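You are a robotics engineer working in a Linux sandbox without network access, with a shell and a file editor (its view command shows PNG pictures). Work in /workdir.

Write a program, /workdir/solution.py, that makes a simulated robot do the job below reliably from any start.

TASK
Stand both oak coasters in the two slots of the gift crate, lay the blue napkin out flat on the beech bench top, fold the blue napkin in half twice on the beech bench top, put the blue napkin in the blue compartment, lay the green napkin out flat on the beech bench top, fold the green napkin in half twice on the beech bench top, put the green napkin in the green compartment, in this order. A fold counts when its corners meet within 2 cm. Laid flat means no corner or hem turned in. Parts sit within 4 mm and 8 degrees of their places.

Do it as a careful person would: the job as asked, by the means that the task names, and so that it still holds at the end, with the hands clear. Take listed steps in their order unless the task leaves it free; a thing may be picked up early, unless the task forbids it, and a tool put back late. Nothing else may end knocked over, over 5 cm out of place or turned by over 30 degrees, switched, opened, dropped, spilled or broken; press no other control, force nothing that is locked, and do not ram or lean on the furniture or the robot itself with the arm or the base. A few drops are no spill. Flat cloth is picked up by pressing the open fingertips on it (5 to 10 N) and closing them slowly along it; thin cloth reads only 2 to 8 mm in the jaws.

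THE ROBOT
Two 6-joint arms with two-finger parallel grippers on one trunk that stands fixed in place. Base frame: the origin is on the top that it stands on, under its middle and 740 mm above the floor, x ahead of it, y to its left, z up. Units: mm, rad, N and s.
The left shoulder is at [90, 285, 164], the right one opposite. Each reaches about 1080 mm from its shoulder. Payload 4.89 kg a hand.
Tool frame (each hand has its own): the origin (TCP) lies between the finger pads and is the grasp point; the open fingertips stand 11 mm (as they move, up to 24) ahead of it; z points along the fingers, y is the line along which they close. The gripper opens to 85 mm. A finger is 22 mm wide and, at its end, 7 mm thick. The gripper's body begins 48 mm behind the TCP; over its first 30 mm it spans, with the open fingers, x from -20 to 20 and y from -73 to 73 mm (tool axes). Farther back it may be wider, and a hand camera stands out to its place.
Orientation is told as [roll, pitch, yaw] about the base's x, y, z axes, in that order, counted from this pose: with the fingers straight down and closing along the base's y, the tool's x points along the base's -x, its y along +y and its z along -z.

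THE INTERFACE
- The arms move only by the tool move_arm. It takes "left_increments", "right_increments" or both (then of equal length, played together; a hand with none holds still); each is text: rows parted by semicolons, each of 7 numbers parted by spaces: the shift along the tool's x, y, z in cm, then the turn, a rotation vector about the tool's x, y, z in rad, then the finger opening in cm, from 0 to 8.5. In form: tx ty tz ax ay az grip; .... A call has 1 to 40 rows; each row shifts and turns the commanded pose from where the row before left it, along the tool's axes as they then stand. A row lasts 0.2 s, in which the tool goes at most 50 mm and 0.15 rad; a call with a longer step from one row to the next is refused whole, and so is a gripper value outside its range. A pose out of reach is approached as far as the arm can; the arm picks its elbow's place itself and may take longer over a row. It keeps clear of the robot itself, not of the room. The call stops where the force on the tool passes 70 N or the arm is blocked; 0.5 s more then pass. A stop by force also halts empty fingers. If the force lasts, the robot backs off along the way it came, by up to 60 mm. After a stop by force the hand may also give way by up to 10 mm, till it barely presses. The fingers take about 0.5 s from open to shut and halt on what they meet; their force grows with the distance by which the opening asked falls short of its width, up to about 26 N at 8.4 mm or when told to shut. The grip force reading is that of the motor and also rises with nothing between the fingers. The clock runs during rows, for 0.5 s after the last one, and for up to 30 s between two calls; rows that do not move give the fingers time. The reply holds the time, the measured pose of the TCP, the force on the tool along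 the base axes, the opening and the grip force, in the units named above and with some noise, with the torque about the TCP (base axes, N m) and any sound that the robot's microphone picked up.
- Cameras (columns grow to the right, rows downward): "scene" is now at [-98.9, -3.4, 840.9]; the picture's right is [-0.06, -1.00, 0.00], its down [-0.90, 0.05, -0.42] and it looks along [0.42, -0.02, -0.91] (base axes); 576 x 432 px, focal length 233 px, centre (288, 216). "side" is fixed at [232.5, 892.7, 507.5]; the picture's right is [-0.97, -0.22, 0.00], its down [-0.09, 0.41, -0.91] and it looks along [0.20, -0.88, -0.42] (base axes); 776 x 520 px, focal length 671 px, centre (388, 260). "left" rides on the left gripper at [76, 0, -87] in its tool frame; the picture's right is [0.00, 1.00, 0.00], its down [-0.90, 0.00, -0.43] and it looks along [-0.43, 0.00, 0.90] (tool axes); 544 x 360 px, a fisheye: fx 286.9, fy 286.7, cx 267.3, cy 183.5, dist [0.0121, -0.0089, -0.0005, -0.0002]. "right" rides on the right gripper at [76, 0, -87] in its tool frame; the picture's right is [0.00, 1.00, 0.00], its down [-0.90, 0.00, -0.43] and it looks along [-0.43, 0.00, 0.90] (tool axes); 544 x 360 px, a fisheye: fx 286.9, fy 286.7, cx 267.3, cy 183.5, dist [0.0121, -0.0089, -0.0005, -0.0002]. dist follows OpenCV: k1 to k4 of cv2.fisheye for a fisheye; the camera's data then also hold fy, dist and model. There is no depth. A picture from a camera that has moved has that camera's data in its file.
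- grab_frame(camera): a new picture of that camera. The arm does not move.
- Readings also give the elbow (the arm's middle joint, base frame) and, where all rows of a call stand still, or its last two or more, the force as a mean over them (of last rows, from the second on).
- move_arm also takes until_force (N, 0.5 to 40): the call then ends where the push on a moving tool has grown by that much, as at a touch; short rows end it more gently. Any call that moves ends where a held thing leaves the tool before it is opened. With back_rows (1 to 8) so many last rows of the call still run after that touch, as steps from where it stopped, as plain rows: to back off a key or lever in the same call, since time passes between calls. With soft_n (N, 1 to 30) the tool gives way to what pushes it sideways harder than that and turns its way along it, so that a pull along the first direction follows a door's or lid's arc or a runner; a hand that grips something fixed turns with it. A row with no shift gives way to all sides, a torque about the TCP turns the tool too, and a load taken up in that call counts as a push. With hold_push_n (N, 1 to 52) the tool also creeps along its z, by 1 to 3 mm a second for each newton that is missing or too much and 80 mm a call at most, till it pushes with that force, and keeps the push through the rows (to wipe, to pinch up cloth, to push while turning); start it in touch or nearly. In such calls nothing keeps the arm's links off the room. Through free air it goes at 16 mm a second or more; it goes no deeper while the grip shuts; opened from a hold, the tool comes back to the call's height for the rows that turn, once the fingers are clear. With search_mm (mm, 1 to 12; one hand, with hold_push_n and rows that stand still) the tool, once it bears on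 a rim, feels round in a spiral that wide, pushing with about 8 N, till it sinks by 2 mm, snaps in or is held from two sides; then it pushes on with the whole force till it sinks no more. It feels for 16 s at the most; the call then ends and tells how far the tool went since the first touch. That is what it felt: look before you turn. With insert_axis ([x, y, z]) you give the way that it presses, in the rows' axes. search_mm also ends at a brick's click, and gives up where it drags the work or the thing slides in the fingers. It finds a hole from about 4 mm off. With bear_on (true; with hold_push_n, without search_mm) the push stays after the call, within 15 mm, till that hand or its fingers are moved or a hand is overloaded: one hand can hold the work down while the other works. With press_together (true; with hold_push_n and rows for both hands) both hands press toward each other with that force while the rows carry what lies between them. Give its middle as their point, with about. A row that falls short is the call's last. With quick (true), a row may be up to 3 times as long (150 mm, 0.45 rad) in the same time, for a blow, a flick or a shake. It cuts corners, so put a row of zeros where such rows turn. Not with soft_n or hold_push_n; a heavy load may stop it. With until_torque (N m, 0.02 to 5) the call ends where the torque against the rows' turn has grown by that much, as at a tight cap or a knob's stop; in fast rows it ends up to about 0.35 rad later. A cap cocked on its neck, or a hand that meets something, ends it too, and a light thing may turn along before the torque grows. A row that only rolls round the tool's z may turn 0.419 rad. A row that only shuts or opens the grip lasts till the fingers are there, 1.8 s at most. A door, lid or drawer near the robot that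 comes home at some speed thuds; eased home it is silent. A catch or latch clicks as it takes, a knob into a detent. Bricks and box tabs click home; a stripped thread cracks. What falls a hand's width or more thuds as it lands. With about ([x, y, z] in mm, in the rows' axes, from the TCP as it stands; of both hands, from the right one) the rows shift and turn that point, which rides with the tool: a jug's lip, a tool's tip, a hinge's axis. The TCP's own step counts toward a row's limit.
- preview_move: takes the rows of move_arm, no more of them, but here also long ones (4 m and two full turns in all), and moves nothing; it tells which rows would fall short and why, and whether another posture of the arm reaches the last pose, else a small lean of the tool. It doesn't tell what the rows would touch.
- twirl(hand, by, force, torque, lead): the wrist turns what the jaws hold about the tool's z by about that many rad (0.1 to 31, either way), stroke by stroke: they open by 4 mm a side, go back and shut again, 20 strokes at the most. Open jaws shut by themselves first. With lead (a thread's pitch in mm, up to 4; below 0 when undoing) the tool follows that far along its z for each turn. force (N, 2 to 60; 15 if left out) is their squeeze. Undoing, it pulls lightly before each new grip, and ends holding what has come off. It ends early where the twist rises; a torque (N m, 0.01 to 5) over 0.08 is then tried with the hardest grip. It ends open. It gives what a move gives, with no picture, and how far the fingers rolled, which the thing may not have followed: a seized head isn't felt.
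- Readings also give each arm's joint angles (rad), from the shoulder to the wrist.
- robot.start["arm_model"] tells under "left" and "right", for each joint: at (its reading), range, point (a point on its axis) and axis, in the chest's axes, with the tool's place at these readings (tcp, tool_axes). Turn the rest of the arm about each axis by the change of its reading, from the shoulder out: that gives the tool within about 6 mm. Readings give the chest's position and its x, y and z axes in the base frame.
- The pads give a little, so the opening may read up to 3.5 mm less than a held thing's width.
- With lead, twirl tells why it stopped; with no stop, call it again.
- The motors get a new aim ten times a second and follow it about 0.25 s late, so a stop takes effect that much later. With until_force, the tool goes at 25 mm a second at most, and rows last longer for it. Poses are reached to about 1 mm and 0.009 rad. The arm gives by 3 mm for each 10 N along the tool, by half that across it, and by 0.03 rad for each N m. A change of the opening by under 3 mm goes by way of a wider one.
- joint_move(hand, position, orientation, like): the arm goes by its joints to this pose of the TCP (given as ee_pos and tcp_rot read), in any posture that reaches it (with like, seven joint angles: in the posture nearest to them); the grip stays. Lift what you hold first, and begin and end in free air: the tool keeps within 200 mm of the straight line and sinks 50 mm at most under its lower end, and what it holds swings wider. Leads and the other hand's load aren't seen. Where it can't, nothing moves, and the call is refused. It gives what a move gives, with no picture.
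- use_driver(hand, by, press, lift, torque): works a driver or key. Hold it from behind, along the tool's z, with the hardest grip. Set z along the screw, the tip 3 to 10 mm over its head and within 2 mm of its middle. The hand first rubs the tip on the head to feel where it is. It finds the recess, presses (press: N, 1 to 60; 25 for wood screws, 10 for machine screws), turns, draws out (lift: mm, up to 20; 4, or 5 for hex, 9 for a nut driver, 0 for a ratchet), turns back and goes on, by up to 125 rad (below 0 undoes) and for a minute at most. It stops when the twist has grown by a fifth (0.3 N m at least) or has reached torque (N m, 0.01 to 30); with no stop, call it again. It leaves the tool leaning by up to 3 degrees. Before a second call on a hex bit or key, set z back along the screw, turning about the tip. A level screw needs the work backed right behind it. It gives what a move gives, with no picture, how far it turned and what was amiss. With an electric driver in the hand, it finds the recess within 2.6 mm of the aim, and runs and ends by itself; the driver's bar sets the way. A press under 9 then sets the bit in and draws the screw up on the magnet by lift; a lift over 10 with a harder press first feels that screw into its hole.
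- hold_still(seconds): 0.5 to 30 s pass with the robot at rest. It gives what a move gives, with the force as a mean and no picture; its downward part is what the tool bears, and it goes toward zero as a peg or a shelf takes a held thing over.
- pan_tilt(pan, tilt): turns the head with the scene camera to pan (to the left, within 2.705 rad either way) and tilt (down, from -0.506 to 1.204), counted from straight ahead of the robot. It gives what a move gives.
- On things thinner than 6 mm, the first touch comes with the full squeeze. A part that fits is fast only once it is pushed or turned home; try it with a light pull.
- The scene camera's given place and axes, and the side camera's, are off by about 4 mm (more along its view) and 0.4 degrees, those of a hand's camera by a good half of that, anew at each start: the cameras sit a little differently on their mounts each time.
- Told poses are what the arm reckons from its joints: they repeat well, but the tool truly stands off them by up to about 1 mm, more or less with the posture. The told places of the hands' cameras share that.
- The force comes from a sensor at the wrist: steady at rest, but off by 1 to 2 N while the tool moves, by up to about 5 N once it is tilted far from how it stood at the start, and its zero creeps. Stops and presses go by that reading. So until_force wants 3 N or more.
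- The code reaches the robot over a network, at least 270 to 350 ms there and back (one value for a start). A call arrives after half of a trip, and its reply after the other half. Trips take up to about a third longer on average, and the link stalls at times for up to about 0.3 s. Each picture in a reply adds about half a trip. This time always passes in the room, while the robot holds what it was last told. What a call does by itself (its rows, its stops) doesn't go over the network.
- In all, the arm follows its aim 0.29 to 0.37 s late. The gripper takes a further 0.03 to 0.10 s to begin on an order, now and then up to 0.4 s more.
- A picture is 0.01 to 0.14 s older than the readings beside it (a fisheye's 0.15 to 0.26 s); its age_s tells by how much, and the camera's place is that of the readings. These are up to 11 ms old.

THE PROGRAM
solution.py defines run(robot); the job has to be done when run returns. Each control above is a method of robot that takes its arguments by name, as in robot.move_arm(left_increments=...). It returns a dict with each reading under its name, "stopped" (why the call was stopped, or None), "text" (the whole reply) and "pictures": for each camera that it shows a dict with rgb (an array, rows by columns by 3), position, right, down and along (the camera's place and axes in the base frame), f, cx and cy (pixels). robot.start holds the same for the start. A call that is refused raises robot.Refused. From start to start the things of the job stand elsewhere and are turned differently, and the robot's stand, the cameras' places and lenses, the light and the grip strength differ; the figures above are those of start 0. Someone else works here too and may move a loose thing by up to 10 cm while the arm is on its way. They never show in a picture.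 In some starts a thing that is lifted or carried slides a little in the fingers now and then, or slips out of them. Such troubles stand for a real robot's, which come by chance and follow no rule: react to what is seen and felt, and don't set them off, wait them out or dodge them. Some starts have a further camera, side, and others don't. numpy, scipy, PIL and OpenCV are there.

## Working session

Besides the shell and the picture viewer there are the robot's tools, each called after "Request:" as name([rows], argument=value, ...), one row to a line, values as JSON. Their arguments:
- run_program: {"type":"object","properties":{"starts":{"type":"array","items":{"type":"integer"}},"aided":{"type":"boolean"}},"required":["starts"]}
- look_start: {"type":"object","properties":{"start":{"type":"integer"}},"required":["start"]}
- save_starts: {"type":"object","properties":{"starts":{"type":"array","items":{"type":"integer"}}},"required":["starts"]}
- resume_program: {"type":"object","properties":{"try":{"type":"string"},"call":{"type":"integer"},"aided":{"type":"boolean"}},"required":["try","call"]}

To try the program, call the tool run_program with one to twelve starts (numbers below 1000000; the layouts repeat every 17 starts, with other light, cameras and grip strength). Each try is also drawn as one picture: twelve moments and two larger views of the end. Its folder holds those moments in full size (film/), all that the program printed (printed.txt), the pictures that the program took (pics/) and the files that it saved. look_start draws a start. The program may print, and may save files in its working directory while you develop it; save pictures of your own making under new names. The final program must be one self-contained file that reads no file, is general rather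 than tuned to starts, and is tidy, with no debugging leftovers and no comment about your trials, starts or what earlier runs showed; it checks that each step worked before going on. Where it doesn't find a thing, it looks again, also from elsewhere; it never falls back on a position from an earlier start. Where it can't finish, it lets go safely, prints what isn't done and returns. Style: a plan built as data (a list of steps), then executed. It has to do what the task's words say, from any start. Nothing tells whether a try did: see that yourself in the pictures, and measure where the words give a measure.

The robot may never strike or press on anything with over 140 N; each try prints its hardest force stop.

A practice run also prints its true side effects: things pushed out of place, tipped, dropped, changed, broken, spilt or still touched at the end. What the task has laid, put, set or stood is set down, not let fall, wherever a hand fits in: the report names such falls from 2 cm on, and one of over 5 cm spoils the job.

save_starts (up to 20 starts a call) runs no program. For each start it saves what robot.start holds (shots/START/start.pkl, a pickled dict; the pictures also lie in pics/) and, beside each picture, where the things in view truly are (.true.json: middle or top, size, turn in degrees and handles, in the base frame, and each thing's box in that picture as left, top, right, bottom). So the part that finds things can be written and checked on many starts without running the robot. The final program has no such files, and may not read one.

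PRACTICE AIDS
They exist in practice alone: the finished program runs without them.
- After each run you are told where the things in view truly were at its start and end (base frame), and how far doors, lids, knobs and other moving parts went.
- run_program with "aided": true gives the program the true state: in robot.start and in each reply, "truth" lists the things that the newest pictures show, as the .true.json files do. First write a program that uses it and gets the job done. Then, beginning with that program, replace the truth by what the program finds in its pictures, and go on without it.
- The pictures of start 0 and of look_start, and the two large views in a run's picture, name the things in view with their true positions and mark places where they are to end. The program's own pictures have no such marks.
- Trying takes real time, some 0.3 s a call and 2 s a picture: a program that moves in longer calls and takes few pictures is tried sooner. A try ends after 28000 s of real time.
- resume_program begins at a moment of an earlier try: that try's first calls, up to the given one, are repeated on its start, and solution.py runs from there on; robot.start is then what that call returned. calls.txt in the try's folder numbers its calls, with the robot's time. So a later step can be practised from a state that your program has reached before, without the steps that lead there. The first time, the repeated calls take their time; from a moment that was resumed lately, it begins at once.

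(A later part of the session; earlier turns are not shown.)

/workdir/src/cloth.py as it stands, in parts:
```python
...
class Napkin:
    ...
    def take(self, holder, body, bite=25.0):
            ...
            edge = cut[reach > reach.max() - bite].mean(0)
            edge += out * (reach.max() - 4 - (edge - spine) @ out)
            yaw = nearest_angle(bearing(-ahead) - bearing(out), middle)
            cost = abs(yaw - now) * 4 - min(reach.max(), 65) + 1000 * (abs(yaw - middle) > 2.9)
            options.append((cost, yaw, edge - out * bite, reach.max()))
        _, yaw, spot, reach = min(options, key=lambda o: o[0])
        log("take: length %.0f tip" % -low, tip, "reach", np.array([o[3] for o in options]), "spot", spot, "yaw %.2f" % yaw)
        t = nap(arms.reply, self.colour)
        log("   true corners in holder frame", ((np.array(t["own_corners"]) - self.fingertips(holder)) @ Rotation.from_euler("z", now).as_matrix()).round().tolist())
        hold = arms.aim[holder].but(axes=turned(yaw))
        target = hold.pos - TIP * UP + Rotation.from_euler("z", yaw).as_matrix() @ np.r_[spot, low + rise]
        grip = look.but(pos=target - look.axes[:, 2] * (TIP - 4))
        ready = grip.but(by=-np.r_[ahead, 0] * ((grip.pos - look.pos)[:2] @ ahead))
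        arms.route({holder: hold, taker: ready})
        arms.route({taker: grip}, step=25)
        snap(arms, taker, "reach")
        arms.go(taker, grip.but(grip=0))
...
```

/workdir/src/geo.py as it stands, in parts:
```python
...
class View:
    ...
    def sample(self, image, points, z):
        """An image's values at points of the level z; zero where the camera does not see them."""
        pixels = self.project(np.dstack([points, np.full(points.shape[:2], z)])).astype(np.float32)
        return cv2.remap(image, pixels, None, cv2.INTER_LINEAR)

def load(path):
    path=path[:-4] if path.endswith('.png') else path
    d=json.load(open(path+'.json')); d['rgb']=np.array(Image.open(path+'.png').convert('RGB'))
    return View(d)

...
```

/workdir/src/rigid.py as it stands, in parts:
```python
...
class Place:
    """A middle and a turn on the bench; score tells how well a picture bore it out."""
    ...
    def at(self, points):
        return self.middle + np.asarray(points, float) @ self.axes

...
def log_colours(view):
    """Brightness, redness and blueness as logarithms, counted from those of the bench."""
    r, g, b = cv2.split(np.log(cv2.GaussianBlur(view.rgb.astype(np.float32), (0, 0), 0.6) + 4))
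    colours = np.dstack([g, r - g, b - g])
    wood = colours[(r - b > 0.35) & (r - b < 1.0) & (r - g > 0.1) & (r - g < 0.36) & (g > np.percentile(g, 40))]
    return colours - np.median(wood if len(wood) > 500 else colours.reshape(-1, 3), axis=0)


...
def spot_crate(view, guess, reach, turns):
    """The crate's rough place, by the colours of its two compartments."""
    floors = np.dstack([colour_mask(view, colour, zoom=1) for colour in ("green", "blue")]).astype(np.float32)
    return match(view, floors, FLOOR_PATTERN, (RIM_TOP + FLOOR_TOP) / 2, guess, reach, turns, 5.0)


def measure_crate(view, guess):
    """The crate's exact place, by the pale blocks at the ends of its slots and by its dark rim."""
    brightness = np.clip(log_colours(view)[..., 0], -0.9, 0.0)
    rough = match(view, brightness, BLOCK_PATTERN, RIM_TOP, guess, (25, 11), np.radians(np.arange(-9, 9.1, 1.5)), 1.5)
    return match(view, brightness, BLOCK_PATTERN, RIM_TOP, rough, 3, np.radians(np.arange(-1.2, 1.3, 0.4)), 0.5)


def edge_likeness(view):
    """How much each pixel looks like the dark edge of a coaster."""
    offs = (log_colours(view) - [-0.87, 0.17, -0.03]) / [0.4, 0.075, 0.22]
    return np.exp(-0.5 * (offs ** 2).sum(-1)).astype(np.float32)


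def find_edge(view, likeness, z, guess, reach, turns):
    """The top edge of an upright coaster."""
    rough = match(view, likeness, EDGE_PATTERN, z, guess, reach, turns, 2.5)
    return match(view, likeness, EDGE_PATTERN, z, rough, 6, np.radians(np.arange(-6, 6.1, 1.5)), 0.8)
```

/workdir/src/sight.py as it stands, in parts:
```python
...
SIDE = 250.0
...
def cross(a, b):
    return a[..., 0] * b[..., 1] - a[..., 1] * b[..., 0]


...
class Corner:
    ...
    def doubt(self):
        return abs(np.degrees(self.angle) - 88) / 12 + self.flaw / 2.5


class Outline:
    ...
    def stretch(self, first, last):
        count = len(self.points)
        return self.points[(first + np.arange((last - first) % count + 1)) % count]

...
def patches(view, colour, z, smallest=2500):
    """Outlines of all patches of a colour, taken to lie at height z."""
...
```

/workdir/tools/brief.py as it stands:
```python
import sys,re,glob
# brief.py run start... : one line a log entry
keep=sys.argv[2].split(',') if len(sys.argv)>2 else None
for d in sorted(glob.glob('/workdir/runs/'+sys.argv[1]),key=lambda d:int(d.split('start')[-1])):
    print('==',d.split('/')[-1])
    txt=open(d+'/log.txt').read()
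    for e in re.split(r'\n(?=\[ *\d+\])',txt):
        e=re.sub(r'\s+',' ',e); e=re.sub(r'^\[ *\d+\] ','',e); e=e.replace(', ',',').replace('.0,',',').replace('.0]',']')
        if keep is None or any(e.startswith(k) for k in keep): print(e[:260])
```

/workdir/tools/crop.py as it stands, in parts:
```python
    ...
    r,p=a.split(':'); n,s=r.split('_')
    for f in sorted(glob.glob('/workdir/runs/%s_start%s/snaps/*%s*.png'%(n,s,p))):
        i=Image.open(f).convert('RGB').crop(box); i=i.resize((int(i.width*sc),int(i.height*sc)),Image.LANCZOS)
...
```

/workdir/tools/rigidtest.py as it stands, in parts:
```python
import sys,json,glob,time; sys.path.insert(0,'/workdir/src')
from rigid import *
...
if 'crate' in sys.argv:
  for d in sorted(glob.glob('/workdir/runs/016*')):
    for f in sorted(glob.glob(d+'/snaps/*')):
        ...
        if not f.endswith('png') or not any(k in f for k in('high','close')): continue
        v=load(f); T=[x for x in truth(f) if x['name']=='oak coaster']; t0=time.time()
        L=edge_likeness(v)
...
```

View /workdir/view/a.png

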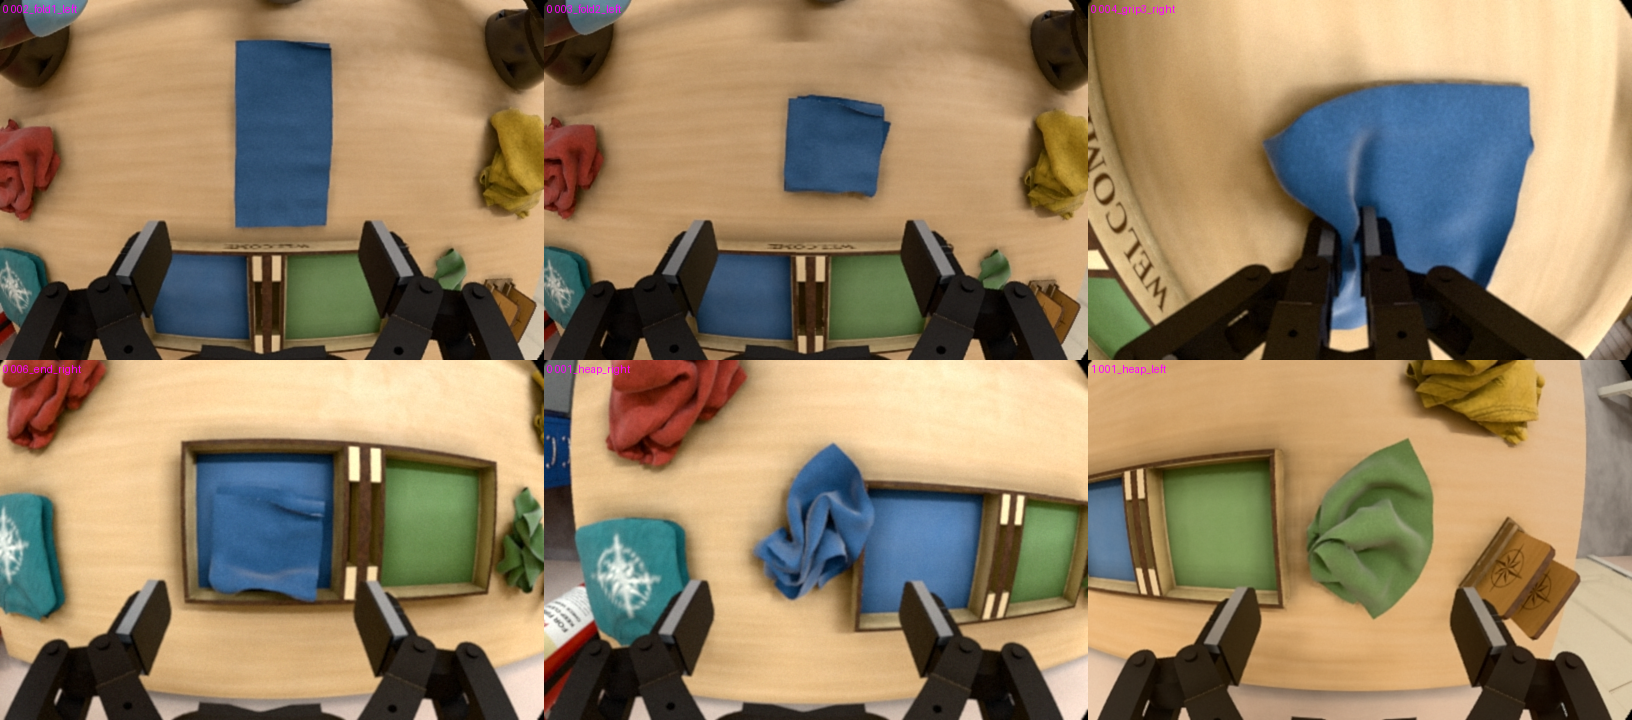

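```bash
cd /workdir; cat > /tmp/c.py <<'E'
import sys,json,glob; sys.path.insert(0,'/workdir/src')
from rigid import *
np.set_printoptions(precision=2,suppress=True,linewidth=200)
def truth(f): return json.load(open(f[:-4]+'.json'))['truth']
def med(v,pl,xs,ys,z):
    g=np.stack(np.meshgrid(xs,ys,indexing='ij'),-1)
    return np.median(v.sample(log_colours(v),pl.at(g),z).reshape(-1,3),0)
for d in sorted(glob.glob('/workdir/runs/016*')):
    f=sorted(glob.glob(d+'/snaps/*crate*.png'))[1]; v=load(f); t=[x for x in truth(f) if 'crate' in x['name']][0]
    p0=spot_crate(v,Place(t['centre'][:2],0),130,np.radians(np.arange(-30,31,5))); p=measure_crate(v,p0)
    out=[med(v,p,np.arange(-80,80,2.),np.arange(-2,3.),36)]
    for k in ('high','close'):
        f=sorted(glob.glob(d+'/snaps/*%s*.png'%k))[0]; v=load(f)
        t=min([x for x in truth(f) if x['name']=='oak coaster'],key=lambda t:t['centre'][1])
        e=find_edge(v,edge_likeness(v),98,Place(t['centre'][:2],np.radians(t['yaw'])),10,np.radians(np.arange(-6,7,6)))
        out.append(med(v,e,np.arange(-35,35,2.),np.arange(-2,3.),98))
    f=sorted(glob.glob(d+'/snaps/*over*.png'))[1]; v=load(f)
    s2=spot_crate(v,p,130,np.radians(np.arange(-30,31,5))).score
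    f=sorted(glob.glob(d+'/snaps/*placed*.png'))[0]; v=load(f); p=measure_crate(v,p)
    blocks=[med(v,p,np.arange(52,66,2.),y+np.arange(-3,4.),36)[0] for y in (-12.25,12.25)]
    print(d[-7:],*out,'spot %.2f %.2f'%(p0.score,s2),np.array(blocks),'floors',med(v,p,np.arange(-50,50,5.),np.arange(-150,-60,5.),6),med(v,p,np.arange(-50,50,5.),np.arange(60,150,5.),6))
for d in sorted(glob.glob('/workdir/runs/011*')):
    f=glob.glob(d+'/snaps/*heap*.png')[0]; v=load(f); T={x['name']:x for x in truth(f)}
    print(d[-7:],[(n[:12],med(v,Place(T[n].get('centre',T[n].get('top'))[:2],0),np.arange(-60,60,3.) if 'teal' in n else np.arange(-20,20,2.),np.arange(-60,60,3.) if 'teal' in n else np.arange(-20,20,2.),20)) for n in T if ('blue' in n or 'teal' in n) and d[-1] in '04' or 'green' in n and d[-1] not in '04'])
E
python3 /tmp/c.py; python3 tools/brief.py '011*' taken,pinched | sed 's/\[\[.*//; s/ f\[[^]]*\]//g; s/\[[^]]*\]//g' | tr '\n' ';' | cut -c1-1800
```

```text
start19 [-1.24  0.25 -0.18] [-1.1   0.2  -0.09] [-1.1   0.2  -0.06] spot 1.44 1.43 [-1.06  0.18] floors [-0.54 -0.57  0.62] [-0.16 -0.41 -0.14]
start23 [-1.22  0.25 -0.06] [-0.96  0.14  0.06] [-1.05  0.16  0.03] spot 1.40 1.39 [-1.11  0.12] floors [-0.47 -0.54  0.58] [-0.16 -0.4  -0.12]
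start25 [-1.2   0.24 -0.32] [-1.04  0.16 -0.11] [-1.07  0.18 -0.14] spot 1.35 1.34 [-1.01  0.15] floors [-0.41 -0.58  0.64] [-0.23 -0.43 -0.19]
start27 [-1.2   0.26 -0.34] [-1.09  0.21 -0.21] [-1.07  0.21 -0.22] spot 1.39 1.35 [-1.05  0.13] floors [-0.37 -0.54  0.63] [-0.23 -0.41 -0.2 ]
start29 [-1.13  0.23 -0.12] [-0.95  0.14  0.02] [-0.91  0.14  0.02] spot 1.41 1.40 [-0.88  0.12] floors [-0.33 -0.51  0.58] [-0.19 -0.4  -0.14]
start30 [-1.14  0.22 -0.17] [-1.07  0.18 -0.12] [-1.1   0.17 -0.09] spot 1.43 1.43 [-1.    0.09] floors [-0.33 -0.51  0.58] [-0.22 -0.4  -0.15]
== 011_start0;pinched t 26.8 R  o6.4 ;taken t 54.7 L  o2.0 R  o2.4 ;pinched t 100.1 L  o0.0 ;pinched t 120.8 L  o2.0 ;taken t 150.4 L  o2.0 R  o2.0 ;pinched t 183.8 L  o2.0 R  o8.4 ;pinched t 220.1 L  o2.0 R  o2.0 ;== 011_start1;pinched t 27.9 L  o2.4 ;taken t 56.2 L  o2.4 R  o2.0 ;pinched t 89.2 L  o9.2 R  o2.0 ;pinched t 124.7 L  o1.6 ;taken t 151.8 L  o1.6 R  o1.2 ;pinched t 199.9 R  o1.6 ;taken t 234.3 L  o2.0 R  o1.6 ;== 011_start2;pinched t 27.1 L  o8.1 ;taken t 52.0 L  o2.5 R  o1.7 ;pinched t 96.7 R  o1.7 ;taken t 126.3 L  o2.0 R  o1.7 ;pinched t 157.8 L  o7.6 R  o7.6 ;pinched t 189.9 L  o2.5 R  o5.6 ;== 011_start3;pinched t 23.9 L  o1.9 ;taken t 51.0 L  o1.9 R  o1.9 ;pinched t 85.9 L  o7.2 R  o2.4 ;pinched t 120.1 L  o1.9 R  o0.0 ;pinched t 155.8 L  o1.7 ;taken t 185.1 L  o1.7 R  o1.9 ;pinched t 228.6 R  o1.9 ;taken t 255.7 L  o1.7 R  o1.9 ;== 011_start4;pinched t 27.0 R  o8.4 ;taken t 57.6 L  o1.9 R  o2.4 ;pinched t 91.8 R  o1.7 ;taken t 119.7 L  o1.9 R  o1.7 ;pinched t 154.0 R  o1.9 ;taken t 180.1 L  o1.7 R  o1.9 stopped in row 1 (left hand): the held thing left the tool; the comman ;pinched t 212.6 L  o1.9 R  o1.9 ;== 011_start5;pinched t 28.9 L  o6.8 ;taken t 58.7 L  o2.0 R  o2.0 ;pinched t 92.0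 L  o1.6 ;taken t 119.2 L  o1.6 R  o2.0 ;pinched t 152.2 L  o2.0 R  o2.0 ;pinched t 186.9 L  o2.0 R  o1.6 ;pinched t 218.8 L  o1.6 R  o5.6 ;pinched t 242.2 L  o6.4 R  o2.0 ;pinched t 264.0 L  o2.8 ;Traceback (most recent call last):
  File "/tmp/c.py", line 17, in <module>
    f=sorted(glob.glob(d+'/snaps/*over*.png'))[1]; v=load(f)
      ~~~~~~~~~~~~~~~~~~~~~~~~~~~~~~~~~~~~~~~~^^^
IndexError: list index out of range
```

```bash
cd /workdir; cat > tools/hemtest.py <<'E'
import sys,json,glob; sys.path.insert(0,'/workdir/src')
from sight import *
np.set_printoptions(precision=0,suppress=True,linewidth=200)
def hems(self,held):
    corners,pairs=self.corners(),[]
    for a in corners:
        for b in corners:
            L=np.linalg.norm(b.tip-a.tip)
            if not SIDE-55<L<SIDE+13: continue
            along=(b.tip-a.tip)/L
            bow=np.abs(cross(along,self.stretch(a.index,b.index)-a.tip)).max()
            lo,hi=sorted([a.doubt(),b.doubt()])
            d=lo+0.5*min(hi,6)+bow/7+max(SIDE-5-L,0)/15+12*max(cross(held,along)-0.5,0)
            pairs.append((d,a,b,lo,hi,bow,L))
    return sorted(pairs,key=lambda p:p[0])
for d in sorted(glob.glob('/workdir/runs/011*')):
    for f in sorted(glob.glob(d+'/snaps/*laid*.png')):
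        v=load(f); t=[x for x in json.load(open(f[:-4]+'.json'))['truth'] if 'napkin' in x['name'] and x['centre'][0]<400][0]
        o=max([o for o in patches(v,t['name'].split()[0],2) if o.middle[0]<390 and abs(o.middle[1])<280],key=lambda o:o.area)
        if o.area>0.85*SIDE**2: continue
        C=np.array(t['own_corners'])[:,:2]; s=''
        for D,a,b,lo,hi,bow,L in hems(o,np.array([-1,0.]))[:2]:
            e=min(max(np.linalg.norm(a.tip-C[k]),np.linalg.norm(b.tip-C[(k+j)%4])) for k in range(4) for j in (1,3))
            s+=' | %.1f (%.1f %.1f bow%.0f L%.0f) err %.0f'%(D,lo,hi,bow,L,e)
        c=min(o.corners(),key=lambda c:c.doubt())
        print(d[-1],f.split('_')[-2],s,' || tip %.1f err %.0f'%(c.doubt(),np.linalg.norm(C-c.tip,axis=1).min()))
E
python3 tools/hemtest.py
```

```text
0 laid0  | 11.1 (0.7 4.2 bow58 L262) err 93 | 11.5 (1.7 4.2 bow11 L243) err 143  || tip 0.7 err 5
0 laid1  | 12.4 (1.0 5.4 bow60 L247) err 90 | 12.9 (2.2 5.4 bow11 L240) err 138  || tip 1.0 err 6
0 laid2  | 4.3 (0.9 1.2 bow11 L227) err 25 | 19.6 (4.1 7.8 bow69 L206) err 10  || tip 0.9 err 6
1 laid0  | 5.5 (0.3 4.3 bow18 L238) err 3 | 7.2 (0.3 0.7 bow35 L221) err 4  || tip 0.3 err 2
1 laid1  | 7.0 (2.8 3.2 bow18 L251) err 149 | 7.4 (0.1 4.5 bow35 L255) err 40  || tip 0.1 err 1
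1 laid2  | 6.3 (1.1 5.3 bow2 L211) err 23 | 12.8 (4.5 5.3 bow23 L209) err 23  || tip 1.1 err 3
1 laid3  | 6.9 (0.6 1.0 bow32 L227) err 3 | 6.9 (0.6 2.9 bow23 L220) err 34  || tip 0.6 err 3
2 laid0  | 7.6 (0.4 1.4 bow33 L219) err 7 | 14.2 (3.4 5.1 bow10 L230) err 134  || tip 0.4 err 1
2 laid1  | 4.0 (0.4 0.6 bow3 L201) err 45 | 5.5 (0.6 3.1 bow6 L208) err 4  || tip 0.4 err 45
2 laid2  | 2.0 (0.4 1.4 bow6 L254) err 5 | 2.6 (0.4 1.6 bow10 L246) err 77  || tip 0.4 err 4
3 laid0  | 10.1 (0.3 0.9 bow65 L253) err 3 | 10.3 (2.1 2.2 bow8 L250) err 99  || tip 0.3 err 2
3 laid1  | 6.3 (0.2 1.5 bow37 L256) err 4 | 12.1 (0.2 4.4 bow68 L262) err 63  || tip 0.2 err 0
3 laid2  | 20.6 (7.5 22.2 bow12 L208) err 16 | 32.0 (7.5 22.2 bow133 L208) err 16  || tip 0.5 err 2
3 laid3  | 10.6 (4.6 4.7 bow7 L204) err 25 | 11.2 (4.7 5.1 bow25 L239) err 33  || tip 4.6 err 25
3 laid4  | 2.5 (0.6 2.5 bow5 L250) err 3 | 6.6 (2.5 3.4 bow4 L217) err 36  || tip 0.6 err 3
4 laid0  | 14.0 (2.3 4.6 bow66 L246) err 102 | 14.6 (0.7 4.6 bow40 L258) err 102  || tip 0.2 err 2
4 laid1  | 5.6 (0.6 3.5 bow22 L242) err 20 | 34.6 (0.6 3.5 bow192 L242) err 20  || tip 0.6 err 3
4 laid2  | 1.7 (0.3 0.5 bow8 L252) err 1 | 5.7 (0.5 2.6 bow21 L231) err 5  || tip 0.3 err 1
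5 laid0  | 12.0 (1.1 3.3 bow52 L218) err 93 | 14.3 (1.8 3.3 bow35 L262) err 84  || tip 0.2 err 3
5 laid1  | 1.2 (0.3 0.7 bow3 L247) err 2 | 5.1 (0.7 4.2 bow10 L233) err 12  || tip 0.3 err 1
```

```bash
cd /workdir; sed -i "s/f=sorted(glob.glob(d+'\/snaps\/\*over\*.png'))\[1\]/f=sorted(glob.glob(d+'\/snaps\/*over*.png'))[-1]/" /tmp/c.py; python3 /tmp/c.py 2>&1 | tail -9; grep -h -o '"stopped": "[^"]*' runs/011_start4/snaps/*.json runs/007*/snaps/*.json | sort | uniq -c; grep -h -B3 -A6 "left the tool" runs/011_start4/log.txt | cut -c1-220; grep -c "left the tool" runs/0*/log.txt | grep -v ':0'; tail -5 runs/016_start32/log.txt | cut -c1-250
```

```text
start25 [-1.2   0.24 -0.32] [-1.04  0.16 -0.11] [-1.07  0.18 -0.14] spot 1.35 1.34 [-1.01  0.15] floors [-0.41 -0.58  0.64] [-0.23 -0.43 -0.19]
start27 [-1.2   0.26 -0.34] [-1.09  0.21 -0.21] [-1.07  0.21 -0.22] spot 1.39 1.35 [-1.05  0.13] floors [-0.37 -0.54  0.63] [-0.23 -0.41 -0.2 ]
start29 [-1.13  0.23 -0.12] [-0.95  0.14  0.02] [-0.91  0.14  0.02] spot 1.41 1.40 [-0.88  0.12] floors [-0.33 -0.51  0.58] [-0.19 -0.4  -0.14]
start30 [-1.14  0.22 -0.17] [-1.07  0.18 -0.12] [-1.1   0.17 -0.09] spot 1.43 1.43 [-1.    0.09] floors [-0.33 -0.51  0.58] [-0.22 -0.4  -0.15]
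Traceback (most recent call last):
  File "/tmp/c.py", line 17, in <module>
    f=sorted(glob.glob(d+'/snaps/*over*.png'))[-1]; v=load(f)
      ~~~~~~~~~~~~~~~~~~~~~~~~~~~~~~~~~~~~~~~~^^^^
IndexError: list index out of range
         [[368, -108, 330], [361, -164, 491], [375, -215, 342], [342, -168, 228]] 0.14 526.0
[ 689] take: length 288 tip [  14.    -6.6 -285.6] reach [37.8 90.6] spot [-37.8  33.9] yaw -0.41
[ 689]    true corners in holder frame [[65.0, 1.0, -185.0], [1.0, -14.0, -25.0], [-35.0, -47.0, -170.0], [-9.0, -6.0, -284.0]]
[ 710] taken t 180.1 L [314.2, -97.5, 316.0] o1.7 f[-0.7, -0.8, -0.5] R [343.7, -160.1, 537.2] o1.9 f[0.5, 0.1, 0.0] stopped in row 1 (left hand): the held thing left the tool; the comman 
         [[408, -178, 328], [339, -173, 489], [273, -179, 342], [332, -170, 229]] 0.14 526.0
[ 736] taut t 186.7 L [371.3, 99.8, 319.6] o1.7 f[-0.1, -2.2, -0.3] R [371.3, -140.3, 317.1] o1.9 f[0.7, 1.8, 0.2] stopped in row 12 (right hand): the force on the tool changed by as mu 
         [[370, -65, 123], [361, -149, 268], [351, 49, 237], [371, 137, 207]] 0.18 329.0
[ 762] down t 193.6 L [136.9, 102.0, 33.5] o1.7 f[0.1, -2.4, 1.4] R [136.4, -138.9, 32.2] o1.9 f[0.0, 3.0, 1.0]  
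         [[302, -63, 1], [116, -155, 1], [148, 50, 1], [179, 135, 5]] 0.59 52.0
[ 773] released t 198.3   
runs/011_start4/log.txt:1
runs/016_start30/log.txt:1
  File "solution.py", line 35, in run
    cr=np.array(thing(A.reply,'plywood gift crate')[0]['centre'][:2])
                ~~~~~~~~~~~~~~~~~~~~~~~~~~~~~~~~~~~^^^
IndexError: list index out of range
```

```bash
cd /workdir; sed -i "s/runs\/016\*')):/runs\/016X*')):/" /tmp/c.py; python3 /tmp/c.py 2>&1 | tail -9; cp -r src src_old; python3 - <<'E'
import pickle
st=pickle.load(open('/workdir/shots/0/start.pkl','rb'))
print(st['arm_model']['left']['range'])
print({k:(v if k!='rgb' else v.shape) for k,v in st['pictures']['scene'].items()})
E
```

```text
_start0 [('blue napkin', array([-0.68, -0.56,  0.61], dtype=float32)), ('blue compart', array([-0.4 , -0.55,  0.6 ], dtype=float32)), ('folded teal ', array([-0.32, -0.5 ,  0.29], dtype=float32))]
_start1 [('green napkin', array([-0.3 , -0.4 , -0.15], dtype=float32)), ('green compar', array([-0.1 , -0.39, -0.13], dtype=float32))]
_start2 [('green napkin', array([-0.25, -0.42, -0.14], dtype=float32)), ('green compar', array([-0.15, -0.39, -0.14], dtype=float32))]
_start3 [('green napkin', array([-0.28, -0.42, -0.15], dtype=float32)), ('green compar', array([-0.15, -0.4 , -0.12], dtype=float32))]
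_start4 [('blue napkin', array([-0.55, -0.44,  0.53], dtype=float32)), ('blue compart', array([-0.38, -0.48,  0.55], dtype=float32)), ('folded teal ', array([-0.28, -0.5 ,  0.26], dtype=float32))]
_start5 [('green napkin', array([-0.27, -0.44, -0.2 ], dtype=float32)), ('green compar', array([-0.15, -0.41, -0.15], dtype=float32))]
[[-2.96706, 2.96706], [-1.65806, 1.95477], [0.0, 0.0], [0.03491, 2.86234], [-1.15192, 4.76475], [-2.96706, 2.96706], [-3.05433, 3.05433]]
{'position': array([-98.9,  -3.4, 840.9]), 'right': array([-0.0553, -0.9985,  0.    ]), 'down': array([-0.9048,  0.0501, -0.4228]), 'along': array([ 0.4222, -0.0234, -0.9062]), 'f': 233.0, 'cx': 288.0, 'cy': 216.0, 'age_s': 0.041, 'rgb': (432, 576, 3)}
```

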